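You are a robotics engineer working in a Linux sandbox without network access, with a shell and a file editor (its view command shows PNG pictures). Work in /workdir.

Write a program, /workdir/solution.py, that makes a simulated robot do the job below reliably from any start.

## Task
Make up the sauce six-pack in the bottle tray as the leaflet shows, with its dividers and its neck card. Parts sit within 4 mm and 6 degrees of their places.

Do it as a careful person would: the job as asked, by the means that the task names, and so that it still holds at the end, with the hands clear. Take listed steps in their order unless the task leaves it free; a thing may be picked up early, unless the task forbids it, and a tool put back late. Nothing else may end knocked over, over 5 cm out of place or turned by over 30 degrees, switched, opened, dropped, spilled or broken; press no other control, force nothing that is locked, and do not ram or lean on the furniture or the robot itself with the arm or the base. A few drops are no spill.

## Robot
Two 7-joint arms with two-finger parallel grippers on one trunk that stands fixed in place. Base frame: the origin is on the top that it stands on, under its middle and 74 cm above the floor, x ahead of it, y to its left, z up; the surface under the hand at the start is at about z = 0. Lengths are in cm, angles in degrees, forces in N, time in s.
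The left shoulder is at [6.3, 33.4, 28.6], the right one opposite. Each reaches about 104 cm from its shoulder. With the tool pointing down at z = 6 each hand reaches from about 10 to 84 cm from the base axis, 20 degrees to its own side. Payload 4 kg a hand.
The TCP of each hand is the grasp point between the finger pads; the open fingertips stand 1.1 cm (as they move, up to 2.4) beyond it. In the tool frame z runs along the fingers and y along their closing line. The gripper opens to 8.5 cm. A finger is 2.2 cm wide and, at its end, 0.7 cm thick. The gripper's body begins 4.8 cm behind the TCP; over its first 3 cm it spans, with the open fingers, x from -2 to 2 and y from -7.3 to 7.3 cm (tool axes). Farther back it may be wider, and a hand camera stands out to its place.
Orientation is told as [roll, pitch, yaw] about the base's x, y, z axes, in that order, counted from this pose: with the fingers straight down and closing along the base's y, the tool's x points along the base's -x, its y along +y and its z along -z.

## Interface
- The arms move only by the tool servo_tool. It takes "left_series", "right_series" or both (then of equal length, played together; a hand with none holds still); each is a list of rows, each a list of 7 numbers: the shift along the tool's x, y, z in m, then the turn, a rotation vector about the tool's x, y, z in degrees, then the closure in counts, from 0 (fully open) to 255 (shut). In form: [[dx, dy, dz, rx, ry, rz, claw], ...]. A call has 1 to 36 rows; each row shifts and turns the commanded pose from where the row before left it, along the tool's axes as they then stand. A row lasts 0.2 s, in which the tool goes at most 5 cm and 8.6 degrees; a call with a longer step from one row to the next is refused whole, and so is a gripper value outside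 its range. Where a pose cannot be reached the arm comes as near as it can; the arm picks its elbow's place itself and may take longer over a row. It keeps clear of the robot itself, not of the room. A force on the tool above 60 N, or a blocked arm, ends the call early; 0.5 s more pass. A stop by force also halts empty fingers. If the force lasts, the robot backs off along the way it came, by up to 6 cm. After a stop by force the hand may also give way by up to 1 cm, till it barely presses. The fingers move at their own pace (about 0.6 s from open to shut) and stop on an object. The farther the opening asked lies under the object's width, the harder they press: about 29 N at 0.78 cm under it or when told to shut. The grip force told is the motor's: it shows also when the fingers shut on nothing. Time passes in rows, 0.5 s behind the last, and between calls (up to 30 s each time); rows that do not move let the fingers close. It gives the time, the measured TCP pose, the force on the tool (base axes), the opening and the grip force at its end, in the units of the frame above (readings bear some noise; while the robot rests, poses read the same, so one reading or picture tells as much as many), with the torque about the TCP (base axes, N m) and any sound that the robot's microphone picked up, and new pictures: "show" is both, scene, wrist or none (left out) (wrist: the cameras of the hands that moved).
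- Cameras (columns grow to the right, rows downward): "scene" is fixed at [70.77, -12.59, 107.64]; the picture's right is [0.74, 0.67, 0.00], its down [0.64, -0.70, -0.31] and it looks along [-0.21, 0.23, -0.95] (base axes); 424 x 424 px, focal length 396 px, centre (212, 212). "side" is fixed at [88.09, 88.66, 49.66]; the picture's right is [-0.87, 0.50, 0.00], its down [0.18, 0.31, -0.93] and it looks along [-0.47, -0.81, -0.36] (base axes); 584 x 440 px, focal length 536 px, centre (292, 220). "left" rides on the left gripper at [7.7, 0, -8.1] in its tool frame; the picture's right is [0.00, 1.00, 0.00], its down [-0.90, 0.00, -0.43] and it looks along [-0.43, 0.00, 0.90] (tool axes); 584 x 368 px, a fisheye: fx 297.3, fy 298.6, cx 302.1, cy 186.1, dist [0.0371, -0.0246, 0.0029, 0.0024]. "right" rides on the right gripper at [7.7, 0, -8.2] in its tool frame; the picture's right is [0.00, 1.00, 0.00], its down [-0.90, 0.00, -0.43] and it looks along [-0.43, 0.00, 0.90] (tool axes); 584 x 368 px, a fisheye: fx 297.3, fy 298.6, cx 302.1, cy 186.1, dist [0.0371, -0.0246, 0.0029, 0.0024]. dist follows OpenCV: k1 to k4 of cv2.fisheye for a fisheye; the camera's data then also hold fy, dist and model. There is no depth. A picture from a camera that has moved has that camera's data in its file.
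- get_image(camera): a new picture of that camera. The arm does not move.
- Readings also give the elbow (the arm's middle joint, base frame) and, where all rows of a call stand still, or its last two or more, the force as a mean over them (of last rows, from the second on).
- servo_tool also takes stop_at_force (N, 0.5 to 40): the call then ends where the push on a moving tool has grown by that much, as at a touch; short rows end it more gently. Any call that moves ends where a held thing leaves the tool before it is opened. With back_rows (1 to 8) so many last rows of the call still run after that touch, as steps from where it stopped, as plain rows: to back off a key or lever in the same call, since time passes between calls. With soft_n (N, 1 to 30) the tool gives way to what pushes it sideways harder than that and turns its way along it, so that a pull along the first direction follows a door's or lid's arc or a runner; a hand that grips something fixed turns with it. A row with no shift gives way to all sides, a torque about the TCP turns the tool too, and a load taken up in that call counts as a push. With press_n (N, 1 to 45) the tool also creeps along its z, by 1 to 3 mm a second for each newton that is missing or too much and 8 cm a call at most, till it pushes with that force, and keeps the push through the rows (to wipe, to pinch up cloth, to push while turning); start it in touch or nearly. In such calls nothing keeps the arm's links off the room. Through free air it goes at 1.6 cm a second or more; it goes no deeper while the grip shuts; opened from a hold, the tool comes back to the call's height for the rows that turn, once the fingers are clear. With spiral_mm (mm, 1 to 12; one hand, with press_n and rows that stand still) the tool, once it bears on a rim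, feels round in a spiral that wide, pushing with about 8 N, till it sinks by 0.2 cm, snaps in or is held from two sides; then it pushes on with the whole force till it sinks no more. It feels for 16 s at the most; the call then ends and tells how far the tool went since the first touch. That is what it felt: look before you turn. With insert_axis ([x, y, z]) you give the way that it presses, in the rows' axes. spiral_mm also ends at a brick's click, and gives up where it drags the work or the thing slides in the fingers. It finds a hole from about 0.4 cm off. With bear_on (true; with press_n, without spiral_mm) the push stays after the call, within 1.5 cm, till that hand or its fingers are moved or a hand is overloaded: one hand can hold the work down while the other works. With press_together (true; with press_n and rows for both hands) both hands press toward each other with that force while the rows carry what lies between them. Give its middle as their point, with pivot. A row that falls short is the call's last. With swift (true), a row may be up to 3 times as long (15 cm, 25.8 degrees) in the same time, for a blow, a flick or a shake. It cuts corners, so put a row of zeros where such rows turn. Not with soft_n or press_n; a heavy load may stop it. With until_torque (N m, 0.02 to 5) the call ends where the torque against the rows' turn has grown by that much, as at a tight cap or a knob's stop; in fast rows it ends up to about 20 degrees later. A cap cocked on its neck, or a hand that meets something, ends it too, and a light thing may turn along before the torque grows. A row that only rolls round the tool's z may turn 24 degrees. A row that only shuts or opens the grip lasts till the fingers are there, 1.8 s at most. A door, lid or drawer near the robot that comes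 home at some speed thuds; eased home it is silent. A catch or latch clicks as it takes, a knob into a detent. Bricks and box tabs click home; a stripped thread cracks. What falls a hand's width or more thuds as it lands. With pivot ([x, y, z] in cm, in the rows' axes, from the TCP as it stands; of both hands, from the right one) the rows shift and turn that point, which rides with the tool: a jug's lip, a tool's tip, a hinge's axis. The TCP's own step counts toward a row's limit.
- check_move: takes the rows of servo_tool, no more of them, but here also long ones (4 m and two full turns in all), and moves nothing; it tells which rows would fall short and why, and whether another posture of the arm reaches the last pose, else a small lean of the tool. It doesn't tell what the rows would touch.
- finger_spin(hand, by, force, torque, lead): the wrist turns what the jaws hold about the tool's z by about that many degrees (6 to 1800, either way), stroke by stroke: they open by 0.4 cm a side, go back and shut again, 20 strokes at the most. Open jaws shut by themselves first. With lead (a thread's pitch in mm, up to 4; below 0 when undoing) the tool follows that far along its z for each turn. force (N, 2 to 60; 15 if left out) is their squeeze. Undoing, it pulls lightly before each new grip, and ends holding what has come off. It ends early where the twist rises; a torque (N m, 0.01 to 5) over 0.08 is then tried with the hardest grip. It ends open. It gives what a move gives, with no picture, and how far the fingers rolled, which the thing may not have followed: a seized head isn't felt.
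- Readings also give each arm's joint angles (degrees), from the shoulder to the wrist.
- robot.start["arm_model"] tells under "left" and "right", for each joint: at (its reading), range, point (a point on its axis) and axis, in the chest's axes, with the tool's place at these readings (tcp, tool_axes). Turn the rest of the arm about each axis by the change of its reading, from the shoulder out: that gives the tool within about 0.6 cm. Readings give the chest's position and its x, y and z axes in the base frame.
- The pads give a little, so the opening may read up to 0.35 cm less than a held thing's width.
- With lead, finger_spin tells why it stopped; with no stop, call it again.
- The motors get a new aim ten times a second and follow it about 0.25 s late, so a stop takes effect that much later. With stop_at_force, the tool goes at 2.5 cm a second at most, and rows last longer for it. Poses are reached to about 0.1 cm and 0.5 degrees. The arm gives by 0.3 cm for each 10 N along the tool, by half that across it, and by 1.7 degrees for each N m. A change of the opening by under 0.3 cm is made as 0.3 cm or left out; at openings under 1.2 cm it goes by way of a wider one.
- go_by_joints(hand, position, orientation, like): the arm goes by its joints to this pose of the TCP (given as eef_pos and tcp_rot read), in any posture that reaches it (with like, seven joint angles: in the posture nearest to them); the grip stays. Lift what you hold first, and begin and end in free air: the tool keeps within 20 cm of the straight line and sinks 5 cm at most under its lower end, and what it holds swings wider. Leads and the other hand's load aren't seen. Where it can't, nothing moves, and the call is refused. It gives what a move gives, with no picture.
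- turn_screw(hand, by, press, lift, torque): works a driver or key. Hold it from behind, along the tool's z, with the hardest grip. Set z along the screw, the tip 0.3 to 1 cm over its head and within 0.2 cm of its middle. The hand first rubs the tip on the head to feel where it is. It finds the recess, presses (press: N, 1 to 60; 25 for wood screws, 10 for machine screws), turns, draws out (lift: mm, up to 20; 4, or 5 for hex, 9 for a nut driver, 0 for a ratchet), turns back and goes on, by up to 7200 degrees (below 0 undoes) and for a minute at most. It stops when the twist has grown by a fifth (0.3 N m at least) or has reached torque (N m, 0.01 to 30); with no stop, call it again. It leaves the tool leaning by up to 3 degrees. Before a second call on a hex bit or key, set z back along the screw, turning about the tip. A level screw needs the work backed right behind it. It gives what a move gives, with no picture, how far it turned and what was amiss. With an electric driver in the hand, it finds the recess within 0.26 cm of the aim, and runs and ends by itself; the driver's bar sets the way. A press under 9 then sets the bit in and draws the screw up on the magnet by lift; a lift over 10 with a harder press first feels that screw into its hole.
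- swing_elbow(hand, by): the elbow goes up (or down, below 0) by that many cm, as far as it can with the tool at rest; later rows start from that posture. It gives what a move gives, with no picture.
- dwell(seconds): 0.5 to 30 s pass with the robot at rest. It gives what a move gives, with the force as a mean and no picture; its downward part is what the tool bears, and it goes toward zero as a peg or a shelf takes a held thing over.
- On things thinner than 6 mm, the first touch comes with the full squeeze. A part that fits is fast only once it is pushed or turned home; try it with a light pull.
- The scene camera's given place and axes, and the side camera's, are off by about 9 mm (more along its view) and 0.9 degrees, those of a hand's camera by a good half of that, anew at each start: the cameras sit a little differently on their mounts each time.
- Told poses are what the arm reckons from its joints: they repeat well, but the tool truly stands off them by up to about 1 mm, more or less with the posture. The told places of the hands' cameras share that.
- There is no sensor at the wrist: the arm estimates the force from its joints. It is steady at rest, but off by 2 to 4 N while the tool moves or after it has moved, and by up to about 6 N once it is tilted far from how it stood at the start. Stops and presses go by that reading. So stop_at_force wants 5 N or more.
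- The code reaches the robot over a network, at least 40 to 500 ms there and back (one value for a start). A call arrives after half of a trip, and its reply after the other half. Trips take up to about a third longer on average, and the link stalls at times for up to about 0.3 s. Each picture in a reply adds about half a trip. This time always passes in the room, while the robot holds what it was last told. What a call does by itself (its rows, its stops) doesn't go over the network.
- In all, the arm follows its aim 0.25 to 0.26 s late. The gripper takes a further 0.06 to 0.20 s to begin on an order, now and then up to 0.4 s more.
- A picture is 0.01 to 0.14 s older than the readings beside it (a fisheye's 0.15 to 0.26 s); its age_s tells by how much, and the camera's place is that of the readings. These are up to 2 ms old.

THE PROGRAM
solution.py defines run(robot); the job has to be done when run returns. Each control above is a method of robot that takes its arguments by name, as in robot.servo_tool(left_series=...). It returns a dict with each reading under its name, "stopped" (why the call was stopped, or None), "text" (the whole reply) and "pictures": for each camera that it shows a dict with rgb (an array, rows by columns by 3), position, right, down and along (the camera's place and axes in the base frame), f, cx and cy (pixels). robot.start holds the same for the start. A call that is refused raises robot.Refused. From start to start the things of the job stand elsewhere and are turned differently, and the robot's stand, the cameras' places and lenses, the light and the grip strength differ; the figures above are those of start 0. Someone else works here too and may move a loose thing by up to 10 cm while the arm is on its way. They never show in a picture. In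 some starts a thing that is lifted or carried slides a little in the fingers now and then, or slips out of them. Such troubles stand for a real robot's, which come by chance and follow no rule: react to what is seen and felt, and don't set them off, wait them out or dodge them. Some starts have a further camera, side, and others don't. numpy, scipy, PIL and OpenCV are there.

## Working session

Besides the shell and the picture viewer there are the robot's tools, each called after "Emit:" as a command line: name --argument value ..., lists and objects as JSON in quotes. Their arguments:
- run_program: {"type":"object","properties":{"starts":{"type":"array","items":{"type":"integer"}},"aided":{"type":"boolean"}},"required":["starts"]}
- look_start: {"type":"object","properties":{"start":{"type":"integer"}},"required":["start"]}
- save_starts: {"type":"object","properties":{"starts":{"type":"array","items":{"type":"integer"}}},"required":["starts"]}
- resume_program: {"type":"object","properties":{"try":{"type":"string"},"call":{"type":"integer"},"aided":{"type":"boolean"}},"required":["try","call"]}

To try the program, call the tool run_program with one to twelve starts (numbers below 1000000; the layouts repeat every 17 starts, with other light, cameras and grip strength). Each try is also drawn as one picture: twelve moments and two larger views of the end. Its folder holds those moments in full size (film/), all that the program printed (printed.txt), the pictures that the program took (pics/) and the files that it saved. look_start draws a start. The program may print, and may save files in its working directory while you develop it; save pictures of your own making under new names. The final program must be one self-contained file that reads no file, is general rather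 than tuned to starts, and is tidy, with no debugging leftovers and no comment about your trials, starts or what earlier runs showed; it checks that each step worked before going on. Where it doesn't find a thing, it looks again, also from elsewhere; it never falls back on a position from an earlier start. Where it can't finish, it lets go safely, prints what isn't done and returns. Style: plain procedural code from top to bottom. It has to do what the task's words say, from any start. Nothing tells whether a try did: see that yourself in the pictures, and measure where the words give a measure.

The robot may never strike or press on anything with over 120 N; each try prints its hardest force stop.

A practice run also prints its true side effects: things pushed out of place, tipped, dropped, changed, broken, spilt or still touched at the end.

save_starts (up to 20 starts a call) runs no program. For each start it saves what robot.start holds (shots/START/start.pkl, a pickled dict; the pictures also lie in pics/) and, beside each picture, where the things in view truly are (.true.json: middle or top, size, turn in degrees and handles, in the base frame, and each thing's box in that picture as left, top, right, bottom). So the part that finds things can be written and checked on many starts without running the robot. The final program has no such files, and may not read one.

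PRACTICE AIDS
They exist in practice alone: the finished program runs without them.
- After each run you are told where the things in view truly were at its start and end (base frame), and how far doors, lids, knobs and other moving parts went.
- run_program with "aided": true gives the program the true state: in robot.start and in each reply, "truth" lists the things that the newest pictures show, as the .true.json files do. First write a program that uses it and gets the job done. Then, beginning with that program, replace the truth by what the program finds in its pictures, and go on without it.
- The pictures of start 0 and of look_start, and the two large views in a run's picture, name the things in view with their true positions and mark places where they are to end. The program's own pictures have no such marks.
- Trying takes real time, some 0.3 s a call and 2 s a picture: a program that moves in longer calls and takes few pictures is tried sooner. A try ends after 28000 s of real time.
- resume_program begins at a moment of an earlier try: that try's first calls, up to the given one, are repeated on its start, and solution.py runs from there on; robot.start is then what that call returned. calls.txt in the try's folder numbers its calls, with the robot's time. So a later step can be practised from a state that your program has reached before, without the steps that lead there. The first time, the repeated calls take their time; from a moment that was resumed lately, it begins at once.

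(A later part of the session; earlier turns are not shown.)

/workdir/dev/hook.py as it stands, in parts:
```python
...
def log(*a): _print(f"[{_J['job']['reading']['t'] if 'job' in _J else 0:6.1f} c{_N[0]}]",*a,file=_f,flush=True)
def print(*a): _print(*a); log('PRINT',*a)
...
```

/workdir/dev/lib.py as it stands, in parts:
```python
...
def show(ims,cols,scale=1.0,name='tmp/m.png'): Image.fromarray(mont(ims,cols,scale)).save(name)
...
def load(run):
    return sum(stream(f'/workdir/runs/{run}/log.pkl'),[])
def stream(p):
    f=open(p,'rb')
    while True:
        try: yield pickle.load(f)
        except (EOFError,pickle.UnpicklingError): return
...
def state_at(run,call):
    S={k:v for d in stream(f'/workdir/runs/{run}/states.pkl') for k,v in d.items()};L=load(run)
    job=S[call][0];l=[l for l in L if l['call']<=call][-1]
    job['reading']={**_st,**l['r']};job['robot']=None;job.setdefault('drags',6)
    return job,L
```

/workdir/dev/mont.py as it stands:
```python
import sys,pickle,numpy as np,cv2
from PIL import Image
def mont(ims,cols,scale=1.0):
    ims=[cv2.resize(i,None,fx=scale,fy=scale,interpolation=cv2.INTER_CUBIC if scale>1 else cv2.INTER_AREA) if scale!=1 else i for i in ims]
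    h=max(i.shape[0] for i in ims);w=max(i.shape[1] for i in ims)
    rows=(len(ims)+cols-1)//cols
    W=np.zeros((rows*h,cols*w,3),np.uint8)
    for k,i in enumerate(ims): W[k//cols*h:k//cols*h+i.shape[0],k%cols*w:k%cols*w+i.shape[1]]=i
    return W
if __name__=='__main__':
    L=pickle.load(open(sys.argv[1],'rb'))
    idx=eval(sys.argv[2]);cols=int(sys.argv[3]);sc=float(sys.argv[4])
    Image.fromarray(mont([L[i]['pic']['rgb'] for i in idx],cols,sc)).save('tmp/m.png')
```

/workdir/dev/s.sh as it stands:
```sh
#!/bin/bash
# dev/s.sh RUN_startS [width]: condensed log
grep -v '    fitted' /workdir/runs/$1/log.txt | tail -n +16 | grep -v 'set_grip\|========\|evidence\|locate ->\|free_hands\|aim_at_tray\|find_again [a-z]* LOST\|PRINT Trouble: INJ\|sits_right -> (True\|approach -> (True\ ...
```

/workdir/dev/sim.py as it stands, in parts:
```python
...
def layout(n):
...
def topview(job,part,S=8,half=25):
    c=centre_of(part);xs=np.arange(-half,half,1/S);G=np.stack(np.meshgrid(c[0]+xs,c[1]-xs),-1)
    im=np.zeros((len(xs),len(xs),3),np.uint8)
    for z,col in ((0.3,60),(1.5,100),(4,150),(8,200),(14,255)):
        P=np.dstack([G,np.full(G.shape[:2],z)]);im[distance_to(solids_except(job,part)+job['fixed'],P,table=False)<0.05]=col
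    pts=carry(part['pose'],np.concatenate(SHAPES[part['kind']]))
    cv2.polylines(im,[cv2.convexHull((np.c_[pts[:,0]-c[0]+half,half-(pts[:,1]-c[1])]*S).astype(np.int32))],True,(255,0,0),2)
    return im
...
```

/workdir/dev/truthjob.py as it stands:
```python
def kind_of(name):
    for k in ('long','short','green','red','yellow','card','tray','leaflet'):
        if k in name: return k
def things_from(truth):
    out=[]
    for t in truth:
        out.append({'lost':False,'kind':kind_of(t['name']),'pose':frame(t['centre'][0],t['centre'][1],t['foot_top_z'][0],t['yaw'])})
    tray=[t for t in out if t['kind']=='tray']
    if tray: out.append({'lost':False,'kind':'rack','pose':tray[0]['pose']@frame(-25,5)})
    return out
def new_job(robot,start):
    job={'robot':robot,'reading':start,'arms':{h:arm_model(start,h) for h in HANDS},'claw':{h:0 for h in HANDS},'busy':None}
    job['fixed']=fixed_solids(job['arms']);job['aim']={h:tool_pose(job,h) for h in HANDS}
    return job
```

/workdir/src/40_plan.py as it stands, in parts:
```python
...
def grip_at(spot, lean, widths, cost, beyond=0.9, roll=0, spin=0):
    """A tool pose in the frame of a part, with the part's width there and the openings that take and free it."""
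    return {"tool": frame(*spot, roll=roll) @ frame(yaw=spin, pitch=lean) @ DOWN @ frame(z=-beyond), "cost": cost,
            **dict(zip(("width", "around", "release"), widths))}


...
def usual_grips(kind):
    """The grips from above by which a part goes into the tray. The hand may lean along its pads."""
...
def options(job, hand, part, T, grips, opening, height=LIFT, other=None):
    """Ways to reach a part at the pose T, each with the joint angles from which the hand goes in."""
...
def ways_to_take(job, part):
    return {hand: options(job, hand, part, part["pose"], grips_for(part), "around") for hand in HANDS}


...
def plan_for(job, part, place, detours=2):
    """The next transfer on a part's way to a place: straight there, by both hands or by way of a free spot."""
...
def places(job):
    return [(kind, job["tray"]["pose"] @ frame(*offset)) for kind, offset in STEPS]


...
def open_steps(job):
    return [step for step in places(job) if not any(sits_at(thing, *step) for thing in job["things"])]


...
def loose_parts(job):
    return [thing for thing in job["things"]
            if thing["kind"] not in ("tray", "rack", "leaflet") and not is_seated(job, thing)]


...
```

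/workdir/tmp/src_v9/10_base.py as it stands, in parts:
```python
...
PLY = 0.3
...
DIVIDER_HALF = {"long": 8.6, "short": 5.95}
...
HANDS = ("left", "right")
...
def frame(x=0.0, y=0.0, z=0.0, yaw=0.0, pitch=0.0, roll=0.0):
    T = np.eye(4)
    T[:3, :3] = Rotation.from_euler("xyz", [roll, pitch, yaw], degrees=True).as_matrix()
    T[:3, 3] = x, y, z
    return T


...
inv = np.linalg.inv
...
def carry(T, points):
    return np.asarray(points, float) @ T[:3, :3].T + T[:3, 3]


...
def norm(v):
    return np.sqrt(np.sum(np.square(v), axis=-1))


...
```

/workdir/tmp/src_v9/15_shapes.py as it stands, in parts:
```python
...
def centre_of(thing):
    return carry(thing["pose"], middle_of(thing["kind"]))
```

View /workdir/tmp/m.png

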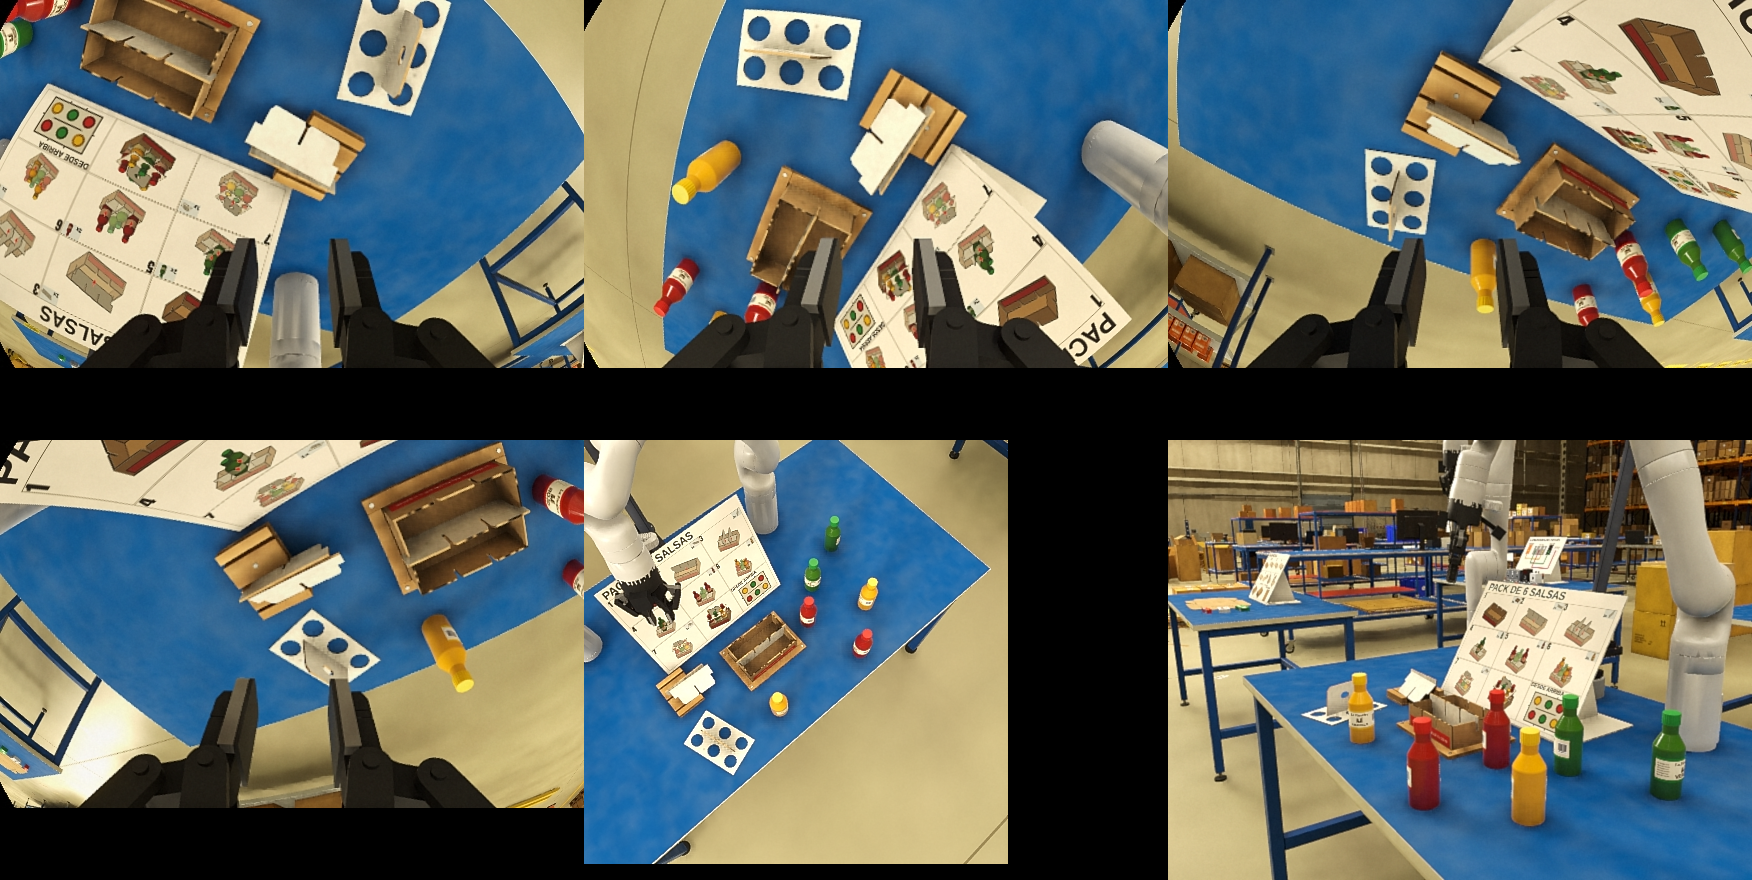

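```bash
cd /workdir && dev/s.sh 031_start651 150 | grep -v 'take ->\|lower ->' | tail -42; cat > tmp/r2.py <<'E'
exec(open('dev/sim.py').read())
S={k:v for d in stream('/workdir/runs/031_start651/states.pkl') for k,v in d.items()}
print(list(S))
E
OMP_NUM_THREADS=1 python tmp/r2.py
```

```text
[c274] plan_step -> DRAG left [-8.88 13.31 0. ] short at [18.57 41.93 1.57] lean 112 err [ 0.07 -0.17 0.37] tilt 112 (3.8s)
[c285] stopped servo_tool stopped in row 9 (left hand): the force on the tool changed by as much as was asked
[c288] drag -> short LOST at [ 9.69 55.24 0.15] lean 90 err [-6.31 13.04 -0.05] tilt 90 (0.0s)
[c300] find_again -> short at [15.98 42.14 0.15] lean 90 err [-0.02 -0.06 -0.05] tilt 90 (8.4s)
[c300] plan_step -> DRAG right [-3.91 4.55 0. ] short at [15.98 42.14 0.15] lean 90 err [-0.02 -0.06 -0.05] tilt 90 (1.8s)
[c313] stopped servo_tool stopped in row 9 (right hand): the force on the tool changed by as much as was asked
[c315] drag -> short LOST at [12.07 46.79 0.15] lean 90 err [-2.63 3.09 -0.05] tilt 90 (0.0s)
[c332] find_again -> short at [14.84 43.57 0.15] lean 90 err [ 0.14 -0.13 -0.05] tilt 90 (10.6s)
[c332] plan_step -> DRAG right [-1.5 2.6 0. ] short at [14.84 43.57 0.15] lean 90 err [ 0.14 -0.13 -0.05] tilt 90 (1.5s)
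[c343] stopped servo_tool stopped in row 9 (right hand): the force on the tool changed by as much as was asked
[c345] drag -> short LOST at [13.28 46.27 0.15] lean 90 err [-0.12 0.37 -0.05] tilt 90 (0.0s)
[c360] find_again -> short at [13.47 45.77 0.15] lean 90 err [ 0.07 -0.13 -0.05] tilt 90 (9.4s)
[c360] plan_step -> DRAG left [-3.5 9.37 0. ] short at [13.47 45.77 0.15] lean 90 err [ 0.07 -0.13 -0.05] tilt 90 (4.2s)
[c370] stopped servo_tool stopped in row 9 (left hand): the force on the tool changed by as much as was asked
[c372] drag -> short LOST at [10.07 55.2 0.15] lean 90 err [-1.03 1.9 -0.05] tilt 90 (0.0s)
[c384] find_again -> short at [11.15 53.17 0.15] lean 90 err [ 0.05 -0.13 -0.05] tilt 90 (9.3s)
[c384] plan_step -> DRAG left [-5.96 0.72 0. ] short at [11.15 53.17 0.15] lean 90 err [ 0.05 -0.13 -0.05] tilt 90 (4.2s)
[c394] stopped servo_tool stopped in row 9 (left hand): the force on the tool changed by as much as was asked
[c396] drag -> short LOST at [ 5.28 53.91 0.15] lean 90 err [-2.22 0.21 -0.05] tilt 90 (0.0s)
[c408] find_again -> short at [ 7.58 53.56 0.15] lean 90 err [ 0.08 -0.14 -0.05] tilt 90 (8.5s)
[c408] plan_step -> DRAG left [-2.98 0.35 0. ] short at [ 7.58 53.56 0.15] lean 90 err [ 0.08 -0.14 -0.05] tilt 90 (4.0s)
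[c418] stopped servo_tool stopped in row 9 (left hand): the force on the tool changed by as much as was asked
[c420] drag -> short LOST at [ 4.73 54.05 0.15] lean 90 err [-1.07 0.55 -0.05] tilt 90 (0.0s)
[c432] find_again -> short at [ 5.89 53.36 0.15] lean 90 err [ 0.09 -0.14 -0.05] tilt 90 (9.2s)
[c432] plan_step -> DRAG left [2.96 0.49 0. ] short at [ 5.89 53.36 0.15] lean 90 err [ 0.09 -0.14 -0.05] tilt 90 (3.7s)
[c442] stopped servo_tool stopped in row 9 (left hand): the force on the tool changed by as much as was asked
[c444] drag -> short LOST at [ 8.9 53.96 0.15] lean 90 err [ 1. 0.36 -0.05] tilt 90 (0.0s)
[c456] find_again -> short at [ 8.02 53.43 0.15] lean 90 err [ 0.12 -0.17 -0.05] tilt 90 (9.6s)
[c456] plan_step -> DRAG left [2.99 0.19 0. ] short at [ 8.02 53.43 0.15] lean 90 err [ 0.12 -0.17 -0.05] tilt 90 (4.1s)
[c466] stopped servo_tool stopped in row 9 (left hand): the force on the tool changed by as much as was asked
[c468] drag -> short LOST at [11.05 53.75 0.15] lean 90 err [ 1.15 0.35 -0.05] tilt 90 (0.0s)
[c480] find_again -> short at [10.03 53.28 0.15] lean 90 err [ 0.13 -0.12 -0.05] tilt 90 (7.8s)
[c480] plan_step -> DRAG left [-2.94 0.62 0. ] short at [10.03 53.28 0.15] lean 90 err [ 0.13 -0.12 -0.05] tilt 90 (4.2s)
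[c490] stopped servo_tool stopped in row 9 (left hand): the force on the tool changed by as much as was asked
[c492] drag -> short LOST at [ 7.21 54.01 0.15] lean 90 err [-1.09 0.71 -0.05] tilt 90 (0.0s)
[c504] find_again -> short at [ 8.42 53.2 0.15] lean 90 err [ 0.12 -0.1 -0.05] tilt 90 (8.2s)
[c504] PRINT Trouble: no arm can bring the short divider to its place.
[c516] find_again -> short at [ 8.43 53.21 0.15] lean 90 err [ 0.13 -0.09 -0.05] tilt 90 (8.5s)
[c516] PRINT Trouble: no arm can bring the short divider to its place.
[c528] find_again -> short at [ 8.42 53.22 0.15] lean 90 err [ 0.12 -0.08 -0.05] tilt 90 (8.0s)
[c528] PRINT Trouble: no arm can bring the short divider to its place.
[c531] PRINT Not in place: short divider, green bottle, green bottle, red bottle, red bottle, yellow bottle, yellow bottle, neck card.
[40, 56, 61, 71, 93, 107, 112, 123, 141, 146, 156, 197, 221, 235, 248, 264, 274, 290, 300, 317, 332, 347, 360, 374, 384, 398, 408, 422, 432, 446, 456, 470, 480, 494, 504, 506, 516, 518, 528]
```

```bash
cd /workdir && cat > tmp/r2.py <<'E'
exec(open('dev/sim.py').read())
ims=[]
for c in (300,384,504):
    job,L=state_at('031_start651',c)
    part=[p for p in loose_parts(job) if p['kind']=='short'][0]
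    im=topview(job,part,6,40);ims.append(im)
    tk=ways_to_take(job,part)
    print(c,{h:(len(w),min([x['cost']+x['grip']['cost'] for x in w],default=0)) for h,w in tk.items()},job['edge'].round(0).tolist())
    t0=time.process_time();p=plan_for(job,part,open_steps(job)[0][1]);print(p and p['cost'],time.process_time()-t0)
    print('puts',{h:len(options(job,h,part,open_steps(job)[0][1],usual_grips('short'),'release')) for h in HANDS})
show(ims,3,1.0)
E
OMP_NUM_THREADS=1 python tmp/r2.py
```

```text
300 {'left': (0, 0), 'right': (0, 0)} [[-3.0, -44.0, 0.0], [0.0, -44.0, 0.0], [3.0, -44.0, 0.0], [6.0, -44.0, 0.0], [9.0, -44.0, 0.0], [12.0, -44.0, 0.0], [15.0, -44.0, 0.0], [18.0, -44.0, 0.0], [21.0, -44.0, 0.0], [24.0, -44.0, 0.0], [27.0, -44.0, 0.0], [29.0, -44.0, 0.0], [32.0, -44.0, 0.0], [35.0, -44.0, 0.0], [38.0, -44.0, 0.0], [41.0, -44.0, 0.0], [44.0, -44.0, 0.0], [47.0, -44.0, 0.0], [50.0, -44.0, 0.0], [53.0, -44.0, 0.0], [56.0, -44.0, 0.0], [59.0, -44.0, 0.0], [62.0, -44.0, 0.0], [65.0, -44.0, 0.0], [68.0, -44.0, 0.0], [68.0, -41.0, 0.0], [68.0, -38.0, 0.0], [68.0, -35.0, 0.0], [68.0, -32.0, 0.0], [68.0, -29.0, 0.0], [68.0, -26.0, 0.0], [68.0, -23.0, 0.0], [68.0, -20.0, 0.0], [68.0, -17.0, 0.0], [68.0, -14.0, 0.0], [68.0, -11.0, 0.0], [68.0, -8.0, 0.0], [68.0, -5.0, 0.0], [68.0, -2.0, 0.0], [68.0, 1.0, 0.0], [68.0, 4.0, 0.0], [68.0, 7.0, 0.0], [68.0, 10.0, 0.0], [68.0, 13.0, 0.0], [68.0, 16.0, 0.0], [68.0, 19.0, 0.0], [68.0, 22.0, 0.0], [68.0, 25.0, 0.0], [68.0, 28.0, 0.0], [68.0, 31.0, 0.0], [68.0, 34.0, 0.0], [68.0, 37.0, 0.0], [68.0, 40.0, 0.0], [68.0, 43.0, 0.0], [68.0, 46.0, 0.0], [68.0, 49.0, 0.0], [68.0, 52.0, 0.0], [68.0, 55.0, 0.0], [68.0, 58.0, 0.0], [68.0, 61.0, 0.0], [68.0, 64.0, 0.0], [68.0, 67.0, 0.0], [68.0, 70.0, 0.0], [68.0, 73.0, 0.0], [68.0, 76.0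, 0.0], [68.0, 79.0, 0.0], [68.0, 82.0, 0.0], [68.0, 85.0, 0.0], [68.0, 88.0, 0.0], [65.0, 88.0, 0.0], [62.0, 88.0, 0.0], [59.0, 88.0, 0.0], [56.0, 88.0, 0.0], [53.0, 88.0, 0.0], [50.0, 88.0, 0.0], [47.0, 88.0, 0.0], [44.0, 88.0, 0.0], [41.0, 88.0, 0.0], [38.0, 88.0, 0.0], [35.0, 88.0, 0.0], [32.0, 88.0, 0.0], [29.0, 88.0, 0.0], [27.0, 88.0, 0.0], [24.0, 88.0, 0.0], [21.0, 88.0, 0.0], [18.0, 88.0, 0.0], [15.0, 88.0, 0.0], [12.0, 88.0, 0.0], [9.0, 88.0, 0.0], [6.0, 88.0, 0.0], [3.0, 88.0, 0.0], [0.0, 88.0, 0.0], [-3.0, 88.0, 0.0], [-3.0, 85.0, 0.0], [-3.0, 82.0, 0.0], [-3.0, 79.0, 0.0], [-3.0, 76.0, 0.0], [-3.0, 73.0, 0.0], [-3.0, 70.0, 0.0], [-3.0, 67.0, 0.0], [-3.0, 64.0, 0.0], [-3.0, 61.0, 0.0], [-3.0, 58.0, 0.0], [-3.0, 55.0, 0.0], [-3.0, 52.0, 0.0], [-3.0, 49.0, 0.0], [-3.0, 46.0, 0.0], [-3.0, 43.0, 0.0], [-3.0, 40.0, 0.0], [-3.0, 37.0, 0.0], [-3.0, 34.0, 0.0], [-3.0, 31.0, 0.0], [-3.0, 28.0, 0.0], [-3.0, 25.0, 0.0], [-3.0, 22.0, 0.0], [-3.0, 19.0, 0.0], [-3.0, 16.0, 0.0], [-3.0, 13.0, 0.0], [-3.0, 10.0, 0.0], [-3.0, 7.0, 0.0], [-3.0, 4.0, 0.0], [-3.0, 1.0, 0.0], [-3.0, -2.0, 0.0], [-3.0, -5.0, 0.0], [-3.0, -8.0, 0.0], [-3.0, -11.0, 0.0], [-3.0, -14.0, 0.0], [-3.0, -17.0, 0.0], [-3.0, -20.0, 0.0], [-3.0, -23.0, 0.0], [-3.0, -26.0, 0.0], [-3.0, -29.0, 0.0], [-3.0, -32.0, 0.0], [-3.0, -35.0, 0.0], [-3.0, -38.0, 0.0], [-3.0, -41.0, 0.0]]
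None 0.059843352999999766
puts {'left': 45, 'right': 96}
384 {'left': (0, 0), 'right': (0, 0)} [[-3.0, -44.0, 0.0], [0.0, -44.0, 0.0], [3.0, -44.0, 0.0], [6.0, -44.0, 0.0], [9.0, -44.0, 0.0], [12.0, -44.0, 0.0], [15.0, -44.0, 0.0], [18.0, -44.0, 0.0], [21.0, -44.0, 0.0], [24.0, -44.0, 0.0], [27.0, -44.0, 0.0], [29.0, -44.0, 0.0], [32.0, -44.0, 0.0], [35.0, -44.0, 0.0], [38.0, -44.0, 0.0], [41.0, -44.0, 0.0], [44.0, -44.0, 0.0], [47.0, -44.0, 0.0], [50.0, -44.0, 0.0], [53.0, -44.0, 0.0], [56.0, -44.0, 0.0], [59.0, -44.0, 0.0], [62.0, -44.0, 0.0], [65.0, -44.0, 0.0], [68.0, -44.0, 0.0], [68.0, -41.0, 0.0], [68.0, -38.0, 0.0], [68.0, -35.0, 0.0], [68.0, -32.0, 0.0], [68.0, -29.0, 0.0], [68.0, -26.0, 0.0], [68.0, -23.0, 0.0], [68.0, -20.0, 0.0], [68.0, -17.0, 0.0], [68.0, -14.0, 0.0], [68.0, -11.0, 0.0], [68.0, -8.0, 0.0], [68.0, -5.0, 0.0], [68.0, -2.0, 0.0], [68.0, 1.0, 0.0], [68.0, 4.0, 0.0], [68.0, 7.0, 0.0], [68.0, 10.0, 0.0], [68.0, 13.0, 0.0], [68.0, 16.0, 0.0], [68.0, 19.0, 0.0], [68.0, 22.0, 0.0], [68.0, 25.0, 0.0], [68.0, 28.0, 0.0], [68.0, 31.0, 0.0], [68.0, 34.0, 0.0], [68.0, 37.0, 0.0], [68.0, 40.0, 0.0], [68.0, 43.0, 0.0], [68.0, 46.0, 0.0], [68.0, 49.0, 0.0], [68.0, 52.0, 0.0], [68.0, 55.0, 0.0], [68.0, 58.0, 0.0], [68.0, 61.0, 0.0], [68.0, 64.0, 0.0], [68.0, 67.0, 0.0], [68.0, 70.0, 0.0], [68.0, 73.0, 0.0], [68.0, 76.0, 0.0], [68.0, 79.0, 0.0], [68.0, 82.0, 0.0], [68.0, 85.0, 0.0], [68.0, 88.0, 0.0], [65.0, 88.0, 0.0], [62.0, 88.0, 0.0], [59.0, 88.0, 0.0], [56.0, 88.0, 0.0], [53.0, 88.0, 0.0], [50.0, 88.0, 0.0], [47.0, 88.0, 0.0], [44.0, 88.0, 0.0], [41.0, 88.0, 0.0], [38.0, 88.0, 0.0], [35.0, 88.0, 0.0], [32.0, 88.0, 0.0], [29.0, 88.0, 0.0], [27.0, 88.0, 0.0], [24.0, 88.0, 0.0], [21.0, 88.0, 0.0], [18.0, 88.0, 0.0], [15.0, 88.0, 0.0], [12.0, 88.0, 0.0], [9.0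, 88.0, 0.0], [6.0, 88.0, 0.0], [3.0, 88.0, 0.0], [0.0, 88.0, 0.0], [-3.0, 88.0, 0.0], [-3.0, 85.0, 0.0], [-3.0, 82.0, 0.0], [-3.0, 79.0, 0.0], [-3.0, 76.0, 0.0], [-3.0, 73.0, 0.0], [-3.0, 70.0, 0.0], [-3.0, 67.0, 0.0], [-3.0, 64.0, 0.0], [-3.0, 61.0, 0.0], [-3.0, 58.0, 0.0], [-3.0, 55.0, 0.0], [-3.0, 52.0, 0.0], [-3.0, 49.0, 0.0], [-3.0, 46.0, 0.0], [-3.0, 43.0, 0.0], [-3.0, 40.0, 0.0], [-3.0, 37.0, 0.0], [-3.0, 34.0, 0.0], [-3.0, 31.0, 0.0], [-3.0, 28.0, 0.0], [-3.0, 25.0, 0.0], [-3.0, 22.0, 0.0], [-3.0, 19.0, 0.0], [-3.0, 16.0, 0.0], [-3.0, 13.0, 0.0], [-3.0, 10.0, 0.0], [-3.0, 7.0, 0.0], [-3.0, 4.0, 0.0], [-3.0, 1.0, 0.0], [-3.0, -2.0, 0.0], [-3.0, -5.0, 0.0], [-3.0, -8.0, 0.0], [-3.0, -11.0, 0.0], [-3.0, -14.0, 0.0], [-3.0, -17.0, 0.0], [-3.0, -20.0, 0.0], [-3.0, -23.0, 0.0], [-3.0, -26.0, 0.0], [-3.0, -29.0, 0.0], [-3.0, -32.0, 0.0], [-3.0, -35.0, 0.0], [-3.0, -38.0, 0.0], [-3.0, -41.0, 0.0]]
None 0.057463183000000306
puts {'left': 45, 'right': 96}
504 {'left': (0, 0), 'right': (0, 0)} [[-3.0, -44.0, 0.0], [0.0, -44.0, 0.0], [3.0, -44.0, 0.0], [6.0, -44.0, 0.0], [9.0, -44.0, 0.0], [12.0, -44.0, 0.0], [15.0, -44.0, 0.0], [18.0, -44.0, 0.0], [21.0, -44.0, 0.0], [24.0, -44.0, 0.0], [27.0, -44.0, 0.0], [29.0, -44.0, 0.0], [32.0, -44.0, 0.0], [35.0, -44.0, 0.0], [38.0, -44.0, 0.0], [41.0, -44.0, 0.0], [44.0, -44.0, 0.0], [47.0, -44.0, 0.0], [50.0, -44.0, 0.0], [53.0, -44.0, 0.0], [56.0, -44.0, 0.0], [59.0, -44.0, 0.0], [62.0, -44.0, 0.0], [65.0, -44.0, 0.0], [68.0, -44.0, 0.0], [68.0, -41.0, 0.0], [68.0, -38.0, 0.0], [68.0, -35.0, 0.0], [68.0, -32.0, 0.0], [68.0, -29.0, 0.0], [68.0, -26.0, 0.0], [68.0, -23.0, 0.0], [68.0, -20.0, 0.0], [68.0, -17.0, 0.0], [68.0, -14.0, 0.0], [68.0, -11.0, 0.0], [68.0, -8.0, 0.0], [68.0, -5.0, 0.0], [68.0, -2.0, 0.0], [68.0, 1.0, 0.0], [68.0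, 4.0, 0.0], [68.0, 7.0, 0.0], [68.0, 10.0, 0.0], [68.0, 13.0, 0.0], [68.0, 16.0, 0.0], [68.0, 19.0, 0.0], [68.0, 22.0, 0.0], [68.0, 25.0, 0.0], [68.0, 28.0, 0.0], [68.0, 31.0, 0.0], [68.0, 34.0, 0.0], [68.0, 37.0, 0.0], [68.0, 40.0, 0.0], [68.0, 43.0, 0.0], [68.0, 46.0, 0.0], [68.0, 49.0, 0.0], [68.0, 52.0, 0.0], [68.0, 55.0, 0.0], [68.0, 58.0, 0.0], [68.0, 61.0, 0.0], [68.0, 64.0, 0.0], [68.0, 67.0, 0.0], [68.0, 70.0, 0.0], [68.0, 73.0, 0.0], [68.0, 76.0, 0.0], [68.0, 79.0, 0.0], [68.0, 82.0, 0.0], [68.0, 85.0, 0.0], [68.0, 88.0, 0.0], [65.0, 88.0, 0.0], [62.0, 88.0, 0.0], [59.0, 88.0, 0.0], [56.0, 88.0, 0.0], [53.0, 88.0, 0.0], [50.0, 88.0, 0.0], [47.0, 88.0, 0.0], [44.0, 88.0, 0.0], [41.0, 88.0, 0.0], [38.0, 88.0, 0.0], [35.0, 88.0, 0.0], [32.0, 88.0, 0.0], [29.0, 88.0, 0.0], [27.0, 88.0, 0.0], [24.0, 88.0, 0.0], [21.0, 88.0, 0.0], [18.0, 88.0, 0.0], [15.0, 88.0, 0.0], [12.0, 88.0, 0.0], [9.0, 88.0, 0.0], [6.0, 88.0, 0.0], [3.0, 88.0, 0.0], [0.0, 88.0, 0.0], [-3.0, 88.0, 0.0], [-3.0, 85.0, 0.0], [-3.0, 82.0, 0.0], [-3.0, 79.0, 0.0], [-3.0, 76.0, 0.0], [-3.0, 73.0, 0.0], [-3.0, 70.0, 0.0], [-3.0, 67.0, 0.0], [-3.0, 64.0, 0.0], [-3.0, 61.0, 0.0], [-3.0, 58.0, 0.0], [-3.0, 55.0, 0.0], [-3.0, 52.0, 0.0], [-3.0, 49.0, 0.0], [-3.0, 46.0, 0.0], [-3.0, 43.0, 0.0], [-3.0, 40.0, 0.0], [-3.0, 37.0, 0.0], [-3.0, 34.0, 0.0], [-3.0, 31.0, 0.0], [-3.0, 28.0, 0.0], [-3.0, 25.0, 0.0], [-3.0, 22.0, 0.0], [-3.0, 19.0, 0.0], [-3.0, 16.0, 0.0], [-3.0, 13.0, 0.0], [-3.0, 10.0, 0.0], [-3.0, 7.0, 0.0], [-3.0, 4.0, 0.0], [-3.0, 1.0, 0.0], [-3.0, -2.0, 0.0], [-3.0, -5.0, 0.0], [-3.0, -8.0, 0.0], [-3.0, -11.0, 0.0], [-3.0, -14.0, 0.0], [-3.0, -17.0, 0.0], [-3.0, -20.0, 0.0], [-3.0, -23.0, 0.0], [-3.0, -26.0, 0.0], [-3.0, -29.0, 0.0], [-3.0, -32.0, 0.0], [-3.0, -35.0, 0.0], [-3.0, -38.0, 0.0],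 [-3.0, -41.0, 0.0]]
None 0.05688883199999939
puts {'left': 45, 'right': 96}
```

View /workdir/tmp/m.png

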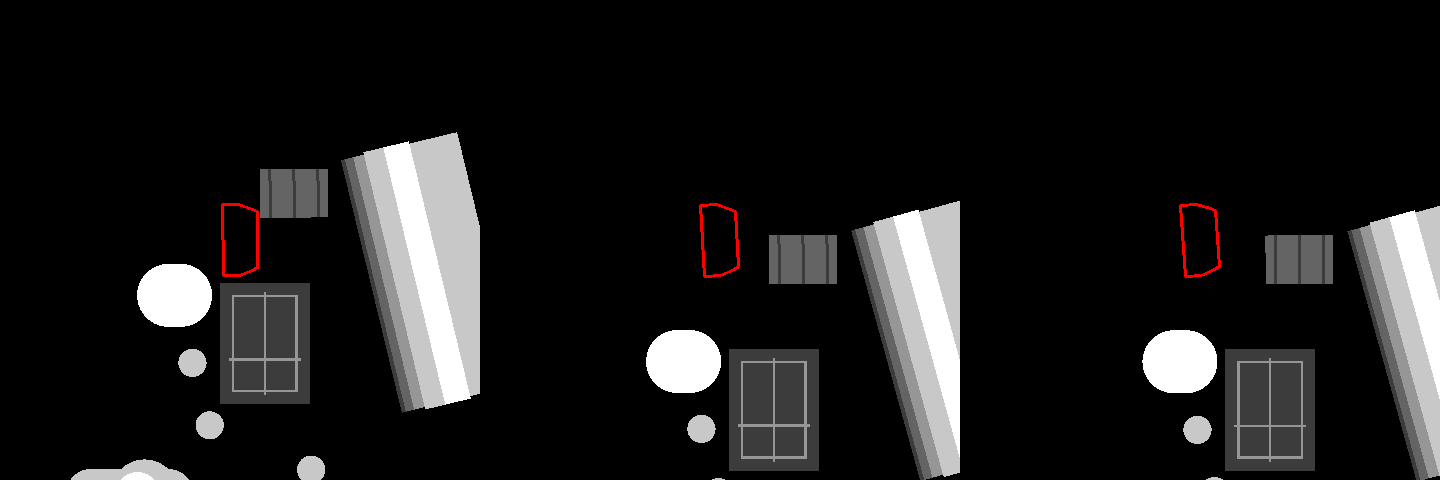

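```bash
cd /workdir && cat > tmp/r3.py <<'E'
exec(open('dev/sim.py').read())
def nat(seed):
    rng=np.random.default_rng(seed);job=layout(seed%17)
    kind,place=places(job)[0];[p for p in loose_parts(job) if p['kind']==kind][0]['pose']=place
    ps=[p for p in loose_parts(job) if p['kind']=='short'];k=rng.integers(2);A,B=ps[k],ps[1-k]
    R=job['rack']['pose'];ya,yb=(carry(inv(R),centre_of(p))[1] for p in (A,B));s=np.sign(yb-ya)
    A['pose']=R@frame(rng.normal(0,.4),ya-s*.15,1.8,roll=-s*47)
    B['pose']=R@frame(0,yb+s*.3,.6)
    return job,A,B
if __name__=='__main__':
  for seed in range(34):
    job,A,B=nat(seed);body=DIVIDER_HALF['short']-.9;out=[]
    base=sum(ways_to_take(job,A).values(),[])
    for z in (2.2,2.6,3.0,3.6):
      for lean in (45,55,65,75):
        for around in (1.2,):
          for x in ((body-.3,body+.3) if z>2.9 else (body-.3,)):
            g=[grip_at((s*x,0,z),s*lean,(PLY,around,around),2,1.4) for s in (-1,1)]
            w=sum((options(job,h,A,A['pose'],g,'around') for h in HANDS),[])
            if w: out.append(f"z{z} l{lean} x{x-body:.1f}:{min(v['cost'] for v in w):.0f}")
    print(seed,len(base),out,flush=True)
E
OMP_NUM_THREADS=1 python tmp/r3.py
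```

```text
0 0 ['z2.2 l65 x-0.3:12']
1 0 []
2 0 ['z2.2 l65 x-0.3:12', 'z2.6 l65 x-0.3:12']
3 8 ['z2.2 l45 x-0.3:10', 'z2.2 l55 x-0.3:10', 'z2.2 l65 x-0.3:12', 'z2.6 l45 x-0.3:10', 'z2.6 l55 x-0.3:10', 'z2.6 l65 x-0.3:12', 'z3.0 l45 x0.3:10', 'z3.0 l55 x0.3:11', 'z3.0 l65 x0.3:12', 'z3.6 l65 x0.3:12', 'z3.6 l75 x0.3:13']
4 0 []
5 0 ['z2.2 l55 x-0.3:11', 'z2.2 l65 x-0.3:12', 'z2.6 l65 x-0.3:12']
6 0 []
7 0 []
8 0 ['z2.2 l55 x-0.3:11', 'z2.6 l65 x-0.3:12']
9 0 []
10 0 ['z2.2 l65 x-0.3:12', 'z2.6 l65 x-0.3:12']
11 0 []
12 0 []
13 0 []
14 0 []
15 0 []
16 0 []
17 0 []
18 0 []
19 0 []
20 0 []
21 0 []
22 0 ['z2.2 l55 x-0.3:11', 'z2.2 l65 x-0.3:12', 'z2.6 l65 x-0.3:12']
23 0 []
24 0 []
25 0 []
26 0 []
27 0 []
28 0 []
29 0 []
30 0 []
31 0 []
32 0 []
33 0 ['z2.2 l65 x-0.3:12', 'z2.6 l65 x-0.3:12']
```

```bash
cd /workdir && cat > tmp/r4.py <<'E'
exec(open('dev/lib.py').read())
import re,os
for d in sorted(glob.glob('runs/0[23]*_start*')):
    if not os.path.exists(d+'/log.txt') or int(d[5:8])<27: continue
    txt=open(d+'/log.txt').read()
    ms=[m for m in re.finditer(r'c(\d+)\] plan_step -> DRAG (\w+) \[([^\]]*)\] (\w+) at \[([^\]]*)\] yaw \S+ lean (\d+)',txt) if float(m[5].split()[2])>3.2]
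    if not ms: continue
    L=load(d[5:]);S={k:v for x in stream(d+'/states.pkl') for k,v in x.items()}
    for m in ms:
        c=int(m[1]);R=S[min(S)][0]['rack']['pose']
        def tr(l): return [(t['name'][:5],carry(inv(R),t['centre']).round(1).tolist(),t['tilt']) for t in l['truth'] if 'divider' in t['name'] and 'rack' not in t['name'] and norm(carry(inv(R),t['centre'])[:2])<14]
        b=[l for l in L if l['call']<=c and l['cam']=='scene'][-1];a=[l for l in L if l['call']>c+14 and l['cam']=='scene']
        print(d[5:],c,m[4],(np.array(m[3].split(),float)@R[:3,:3]).round(1),'\n    ',tr(b),'\n    ',tr(a[0]) if a else None, 'OK' if 'made up' in txt else 'FAIL')
E
OMP_NUM_THREADS=1 python tmp/r4.py
```

```text
027_start601 202 short [ 3.5 -0.   0. ] 
     [('short', [-0.2, 1.2, 4.3], 39), ('short', [-0.3, -0.5, 3.5], 7)] 
     [('short', [1.0, 1.7, 3.8], 49), ('short', [-0.3, -0.5, 3.5], 7)] FAIL
027_start601 226 short [3.5 0.  0. ] 
     [('short', [1.0, 1.7, 3.8], 49), ('short', [-0.3, -0.5, 3.5], 7)] 
     [('short', [1.5, 2.1, 4.2], 37), ('short', [-0.3, -0.2, 3.5], 0)] FAIL
027_start601 250 short [3.5 0.  0. ] 
     [('short', [1.5, 2.1, 4.2], 37), ('short', [-0.3, -0.2, 3.5], 0)] 
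     [('short', [4.6, 1.7, 3.7], 49), ('short', [-0.2, -0.5, 3.5], 7)] FAIL
027_start604 198 short [ 3.5 -0.   0. ] 
     [('short', [-0.1, 2.0, 3.8], 49), ('short', [-0.2, -0.2, 3.5], 7)] 
     [('short', [1.1, 4.2, 3.5], 7), ('short', [-0.2, 0.2, 3.5], 5)] FAIL
027_start606 174 short [-3.5  0.   0. ] 
     [('short', [0.0, -4.4, 3.5], 7), ('short', [0.1, -3.2, 4.5], 32)] 
     [('short', [-3.4, -4.4, 3.5], 7), ('short', [-3.4, -3.0, 4.4], 36)] FAIL
027_start608 187 short [-3.5  0.   0. ] 
     [('short', [-0.2, -2.0, 3.8], 49), ('short', [0.0, 0.2, 3.5], 7)] 
     [('short', [-0.2, -2.0, 3.8], 49), ('short', [0.0, 0.2, 3.5], 7)] FAIL
027_start608 272 short [-3.5  0.   0. ] 
     [('short', [-0.3, -4.3, 3.5], 7), ('short', [-0.1, -2.6, 4.3], 41)] 
     [('short', [-3.0, -3.8, 3.5], 7), ('short', [-3.5, -1.6, 4.3], 34)] FAIL
027_start609 172 short [ 3.5 -0.   0. ] 
     [('short', [0.1, -2.0, 3.8], 49), ('short', [-0.1, 0.2, 3.5], 7)] 
     [('short', [3.7, -6.6, 1.9], 74), ('short', [-0.1, 0.2, 3.5], 7)] FAIL
027_start609 225 short [ 3.  -1.9  0. ] 
     [('short', [3.8, -6.6, 1.9], 74), ('short', [-0.1, 0.2, 3.5], 7)] 
     [('short', [3.8, -6.6, 1.9], 74), ('short', [-0.1, 0.2, 3.5], 7)] FAIL
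027_start609 277 short [ 3.  -1.9  0. ] 
     [('short', [3.8, -6.6, 1.9], 74), ('short', [-0.1, 0.2, 3.5], 7)] 
     [('short', [3.8, -6.9, 1.8], 75), ('short', [-0.1, 0.2, 3.5], 7)] FAIL
027_start609 330 short [ 2.9 -1.9  0. ] 
     [('short', [3.8, -6.9, 1.8], 75), ('short', [-0.1, 0.2, 3.5], 7)] 
     [('short', [5.5, -8.5, 1.5], 80), ('short', [-0.1, 0.2, 3.5], 7)] FAIL
027_start610 206 short [3.5 0.  0. ] 
     [('short', [-0.7, 4.1, 3.5], 7), ('short', [0.1, 1.9, 3.8], 49)] 
     [('short', [-0.7, 4.1, 3.5], 7), ('short', [0.1, 1.9, 3.8], 49)] FAIL
027_start610 231 short [3.5 0.  0. ] 
     [('short', [-0.7, 4.1, 3.5], 7), ('short', [0.1, 1.9, 3.8], 49)] 
     [('short', [-0.7, 4.1, 3.5], 7), ('short', [0.1, 1.9, 3.8], 49)] FAIL
027_start611 167 short [ 3.5 -0.   0. ] 
     [('short', [-0.3, 4.0, 3.5], 7), ('short', [-0.5, 1.8, 3.8], 49)] 
     [('short', [2.3, 4.0, 3.5], 7), ('short', [2.3, 1.8, 3.8], 49)] FAIL
028_start601 168 short [ 3.5 -0.   0. ] 
     [('short', [-0.3, 1.2, 4.3], 39), ('short', [-0.3, -0.5, 3.5], 7)] 
     [('short', [0.6, 2.0, 4.1], 39), ('short', [-0.3, -0.5, 3.5], 4)] FAIL
028_start601 189 short [3.5 0.  0. ] 
     [('short', [0.6, 2.0, 4.1], 39), ('short', [-0.3, -0.5, 3.5], 4)] 
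     [('short', [4.3, 2.3, 4.2], 32), ('short', [-0.3, -0.0, 3.5], 6)] FAIL
028_start602 167 short [ 3.5 -0.   0. ] 
     [('short', [-0.2, 4.1, 3.5], 7), ('short', [-0.3, 3.0, 4.5], 32)] 
     [('short', [2.3, 4.1, 3.5], 7), ('short', [2.2, 2.7, 4.4], 37)] FAIL
028_start604 156 short [ 3.5 -0.   0. ] 
     [('short', [0.2, 2.0, 3.8], 49), ('short', [-0.1, -0.2, 3.5], 7)] 
     [('short', [3.6, 2.0, 3.8], 49), ('short', [3.1, -0.2, 3.5], 7)] FAIL
028_start604 177 short [ 3.5 -0.   0. ] 
     [('short', [3.6, 2.0, 3.8], 49), ('short', [3.1, -0.2, 3.5], 7)] 
     [('short', [5.2, 2.5, 3.5], 51), ('short', [3.0, -0.2, 3.5], 7)] FAIL
028_start606 128 short [ 3.5 -0.   0. ] 
     [('short', [0.0, -4.4, 3.5], 7), ('short', [0.4, -2.2, 3.8], 49)] 
     [('short', [3.4, -4.4, 3.5], 7), ('short', [4.0, -2.1, 3.8], 46)] FAIL
028_start606 152 short [3.5 0.2 0. ] 
     [('short', [3.4, -4.4, 3.5], 7), ('short', [4.0, -2.1, 3.8], 46)] 
     [('short', [3.3, -4.4, 3.5], 7), ('short', [6.9, -1.3, 3.3], 50)] FAIL
028_start606 176 short [3.4 1.  0. ] 
     [('short', [3.3, -4.4, 3.5], 7), ('short', [6.9, -1.3, 3.3], 50)] 
     [('short', [3.3, -3.8, 3.5], 7), ('short', [9.4, -0.2, 1.5], 72)] FAIL
028_start610 203 short [3.5 0.  0. ] 
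     [('short', [-0.5, 4.1, 3.5], 7), ('short', [-0.4, 2.6, 4.4], 36)] 
     [('short', [1.7, 4.1, 3.5], 7), ('short', [1.8, 1.7, 3.9], 43)] FAIL
028_start610 224 short [ 3.5 -0.   0. ] 
     [('short', [1.7, 4.1, 3.5], 7), ('short', [1.8, 1.7, 3.9], 43)] 
     [('short', [1.7, 4.1, 3.5], 7)] FAIL
028_start611 184 short [ 3.5 -0.   0. ] 
     [('short', [-0.2, 4.0, 3.5], 7), ('short', [0.8, 2.4, 4.4], 39)] 
     [('short', [-0.2, 4.0, 3.5], 7), ('short', [3.9, 1.6, 3.8], 46)] FAIL
028_start612 139 short [-3.5  0.   0. ] 
     [('short', [-0.2, -1.1, 4.5], 35), ('short', [0.0, 0.2, 3.5], 7)] 
     [('short', [-2.7, -2.0, 4.1], 42), ('short', [-2.3, 0.3, 3.5], 7)] FAIL
031_start642 94 short [-3.5  0.   0. ] 
     [('short', [0.3, -1.9, 3.8], 49), ('short', [-0.0, 0.3, 3.5], 7)] 
     [('short', [-3.0, -2.4, 4.1], 36), ('short', [0.0, 0.1, 3.5], 1)] OK
031_start646 115 short [ 3.5 -0.   0. ] 
     [('short', [0.4, -1.9, 3.8], 49), ('short', [-0.0, 0.3, 3.5], 7)] 
     [('short', [4.1, -2.0, 3.8], 47), ('short', [3.2, 0.3, 3.5], 7)] FAIL
```

```bash
cd /workdir && dev/s.sh 028_start610 170 | grep -A14 'c224\]' | head -30; echo; dev/s.sh 028_start604 170 | grep -A14 'c177\]' | head -20; echo; dev/s.sh 028_start606 170 | grep -A16 'c152\]' | head -24; echo; dev/s.sh 028_start602 170 | grep -A12 'c167\]' | head -14;  echo; dev/s.sh 028_start612 170 | grep -A12 'c139\]' | head -14
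```

```text
[c224] find_again -> short at [23.19 52.09 3.88] lean 41 err [ 0.09 0.09 -0.02] tilt 43 (11.1s)
[c224] plan_step -> DRAG left [0.01 3.5 0. ] short at [23.19 52.09 3.88] lean 41 err [ 0.09 0.09 -0.02] tilt 43 (0.5s)
[c233] drag -> short LOST at [23.2 55.59 3.88] lean 41 err [2.5 3.69 0.38] tilt 7 (0.0s)
[c263] PRINT Trouble: the short divider is not to be found.
[c293] PRINT Trouble: the short divider is not to be found.
[c323] PRINT Trouble: the short divider is not to be found.
[c325] PRINT Not in place: short divider, short divider, green bottle, green bottle, red bottle, red bottle, yellow bottle, yellow bottle, neck card.

[c177] find_again -> short at [54.36 50. 3.73] lean 49 err [ 0.06 0. -0.07] tilt 49 (11.4s)
[c177] plan_step -> DRAG left [2.46 2.49 0. ] short at [54.36 50. 3.73] lean 49 err [ 0.06 0. -0.07] tilt 49 (0.5s)
[c185] stopped servo_tool stopped in row 4 (left hand): the force on the tool changed by as much as was asked
[c186] drag -> short LOST at [56.82 52.49 3.73] lean 49 err [1.82 0.99 0.23] tilt 51 (0.0s)
[c198] find_again -> short at [55.11 51.55 3.59] lean 51 err [0.11 0.05 0.09] tilt 51 (11.0s)
[c198] plan_step -> left cost 17.5 grip 5.8,7.2 lean 90 to [ 60. -15. 13.] lean 45 HANDOVER
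[c207] take -> 5.83 (0.0s)
[c224] take -> 0.29 (1.2s)
[c230] stopped servo_tool stopped in row 3 (right hand): the force on the tool changed by as much as was asked
[c233] stopped servo_tool stopped in row 1 (right hand): the force on the tool changed by as much as was asked
[c236] lower -> (True, array([ 0.19, -0.05, -0.45, -0.1 , 0.5 , 0.39]), [-0.1, 0.7, 7.4]) (0.0s)
[c240] plan_step -> left cost 3.5 grip 0.3,2.6 lean 0 to [33.74 33.63 0.3 ] lean 0
[c257] take -> 0.29 (0.0s)
[c258] INJECT drop short -0.14
[c276] find_again -> short at [55.52 47.44 4.9 ] lean 0 err [ 0.02 -0.06 0. ] tilt 0 (7.4s)
[c276] plan_step -> left cost 2.5 grip 0.3,2.6 lean 0 to [33.74 33.63 0.3 ] lean 0

[c152] find_again -> short at [21.92 12.19 3.73] lean 44 err [ 0.02 0.09 -0.07] tilt 46 (10.7s)
[c152] plan_step -> DRAG right [2.34 2.6 0. ] short at [21.92 12.19 3.73] lean 44 err [ 0.02 0.09 -0.07] tilt 46 (0.7s)
[c164] drag -> short LOST at [24.27 14.79 3.73] lean 44 err [0.87 0.09 0.43] tilt 50 (0.0s)
[c176] find_again -> short at [23.43 14.74 3.29] lean 51 err [ 0.03 0.04 -0.01] tilt 50 (9.6s)
[c176] plan_step -> DRAG right [1.69 3.06 0. ] short at [23.43 14.74 3.29] lean 51 err [ 0.03 0.04 -0.01] tilt 50 (0.6s)
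[c185] drag -> short LOST at [25.12 17.8 3.29] lean 51 err [0.82 0.6 1.79] tilt 72 (0.0s)
[c197] find_again -> short at [24.38 17.19 1.54] lean 74 err [ 0.08 -0.01 0.04] tilt 72 (10.6s)
[c197] plan_step -> right cost 13.5 grip 5.8,7.2 lean 90 to [50. 0. 13.] lean 45 HANDOVER
[c206] take -> 5.78 (0.0s)
[c219] take -> 0.26 (0.0s)
[c224] lower -> (True, array([ 0.01, -0. , 0.07, 0. , 0.1 , -0.16]), [-1.3, 0.6, -0.3]) (0.0s)
[c228] plan_step -> left cost 2.2 grip 0.3,2.6 lean 0 to [40.81 26.62 0.3 ] lean 0
[c240] take -> 0.26 (0.0s)
[c241] INJECT drop short 0.25
[c259] find_again -> short at [22.77 10.01 3.5 ] lean 0 err [0.07 0.01 0. ] tilt 0 (8.8s)
[c259] plan_step -> left cost 2.1 grip 0.3,2.6 lean 0 to [40.81 26.62 0.3 ] lean 0
[c271] take -> 0.26 (0.0s)
[c272] INJECT drop short -0.19

[c167] find_again -> short at [22.01 49.93 4.49] lean 30 err [ 0.11 0.03 -0.01] tilt 32 (10.7s)
[c167] plan_step -> DRAG left [0. 3.5 0. ] short at [22.01 49.93 4.49] lean 30 err [ 0.11 0.03 -0.01] tilt 32 (0.5s)
[c176] drag -> short LOST at [22.01 53.43 4.49] lean 30 err [-0.19 1.03 0.09] tilt 37 (0.0s)
[c188] find_again -> short at [22.33 52.46 4.58] lean 34 err [0.13 0.06 0.18] tilt 37 (9.9s)
[c188] plan_step -> left cost 21.1 grip 5.8,7.2 lean 90 to [50. 0. 13.] lean 45 HANDOVER
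[c197] take -> 5.76 (0.0s)
[c201] REFUSED go_by_joints it found no way there; nothing moved
[c217] take -> 0.28 (1.5s)
[c223] lower -> (True, array([-0.05, -0. , -0.01, -0.2 , -0.1 , -0.07]), [-1.8, -0.4, -0.9]) (0.0s)
[c227] plan_step -> left cost 5.4 grip 0.3,2.6 lean 20 to [19.99 27.71 0.3 ] lean 0
[c235] GONE [70, 71, 72] short at [20.43 52.64 3.5 ] lean 0 err [ 4.03 -2.16 3.3 ] tilt 90 (0.2057831734418869, 37.58863067626953)
[c235] approach -> (False, 'short LOST at [20.43 52.64 3.5 ] lean 0 err [ 4.03 -2.16 3.3 ] tilt 90') (0.6s)
[c247] find_again -> short at [16.45 54.81 0.15] lean 90 err [ 0.05 0.01 -0.05] tilt 90 (9.2s)
[c247] plan_step -> left cost 12.2 grip 5.8,7.2 lean 90 to [50. 0. 13.] lean 45 HANDOVER

[c139] find_again -> short at [ 36.21 -20.24 4.48] lean 32 err [ 0.11 -0.04 -0.02] tilt 35 (10.5s)
[c139] plan_step -> DRAG right [-0.01 -3.5 -0. ] short at [ 36.21 -20.24 4.48] lean 32 err [ 0.11 -0.04 -0.02] tilt 35 (0.7s)
[c148] drag -> short LOST at [ 36.2 -23.74 4.48] lean 32 err [-0.9 -1.04 0.38] tilt 42 (0.0s)
[c160] find_again -> short at [ 37.32 -22.83 4.03] lean 40 err [ 0.22 -0.13 -0.07] tilt 42 (11.9s)
[c160] plan_step -> right cost 19.8 grip 0.3,2.0 lean 50 to [ 40. -40. 0.] lean 0
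[c169] take -> 0.29 (0.0s)
[c172] lower -> (True, array([ 0.02, 0.03, 0.04, -0.04, 0. , -0.03]), [1.3, 2.4, 8.9]) (0.0s)
[c174] plan_step -> right cost 2.3 grip 0.3,2.6 lean 0 to [40.04 2.39 0.3 ] lean 0
[c186] take -> 0.29 (0.0s)
[c191] lower -> (True, array([ 0.03, -0.02, -0.01, 0.2 , -0.1 , -0.1 ]), [-0.7, 1.1, 4.9]) (0.0s)
[c195] plan_step -> right cost 2.4 grip 0.3,2.6 lean 0 to [40.04 7.69 0.3 ] lean 0
[c203] approach -> (False, 'short at [ 34.88 -20.71 3.5 ] lean 0 err [ 0.08 -0.01 0. ] tilt 5') (0.9s)
[c203] plan_step -> right cost 2.2 grip 0.3,2.6 lean 0 to [40.04 7.69 0.3 ] lean 0
[c215] take -> 0.29 (0.0s)
```

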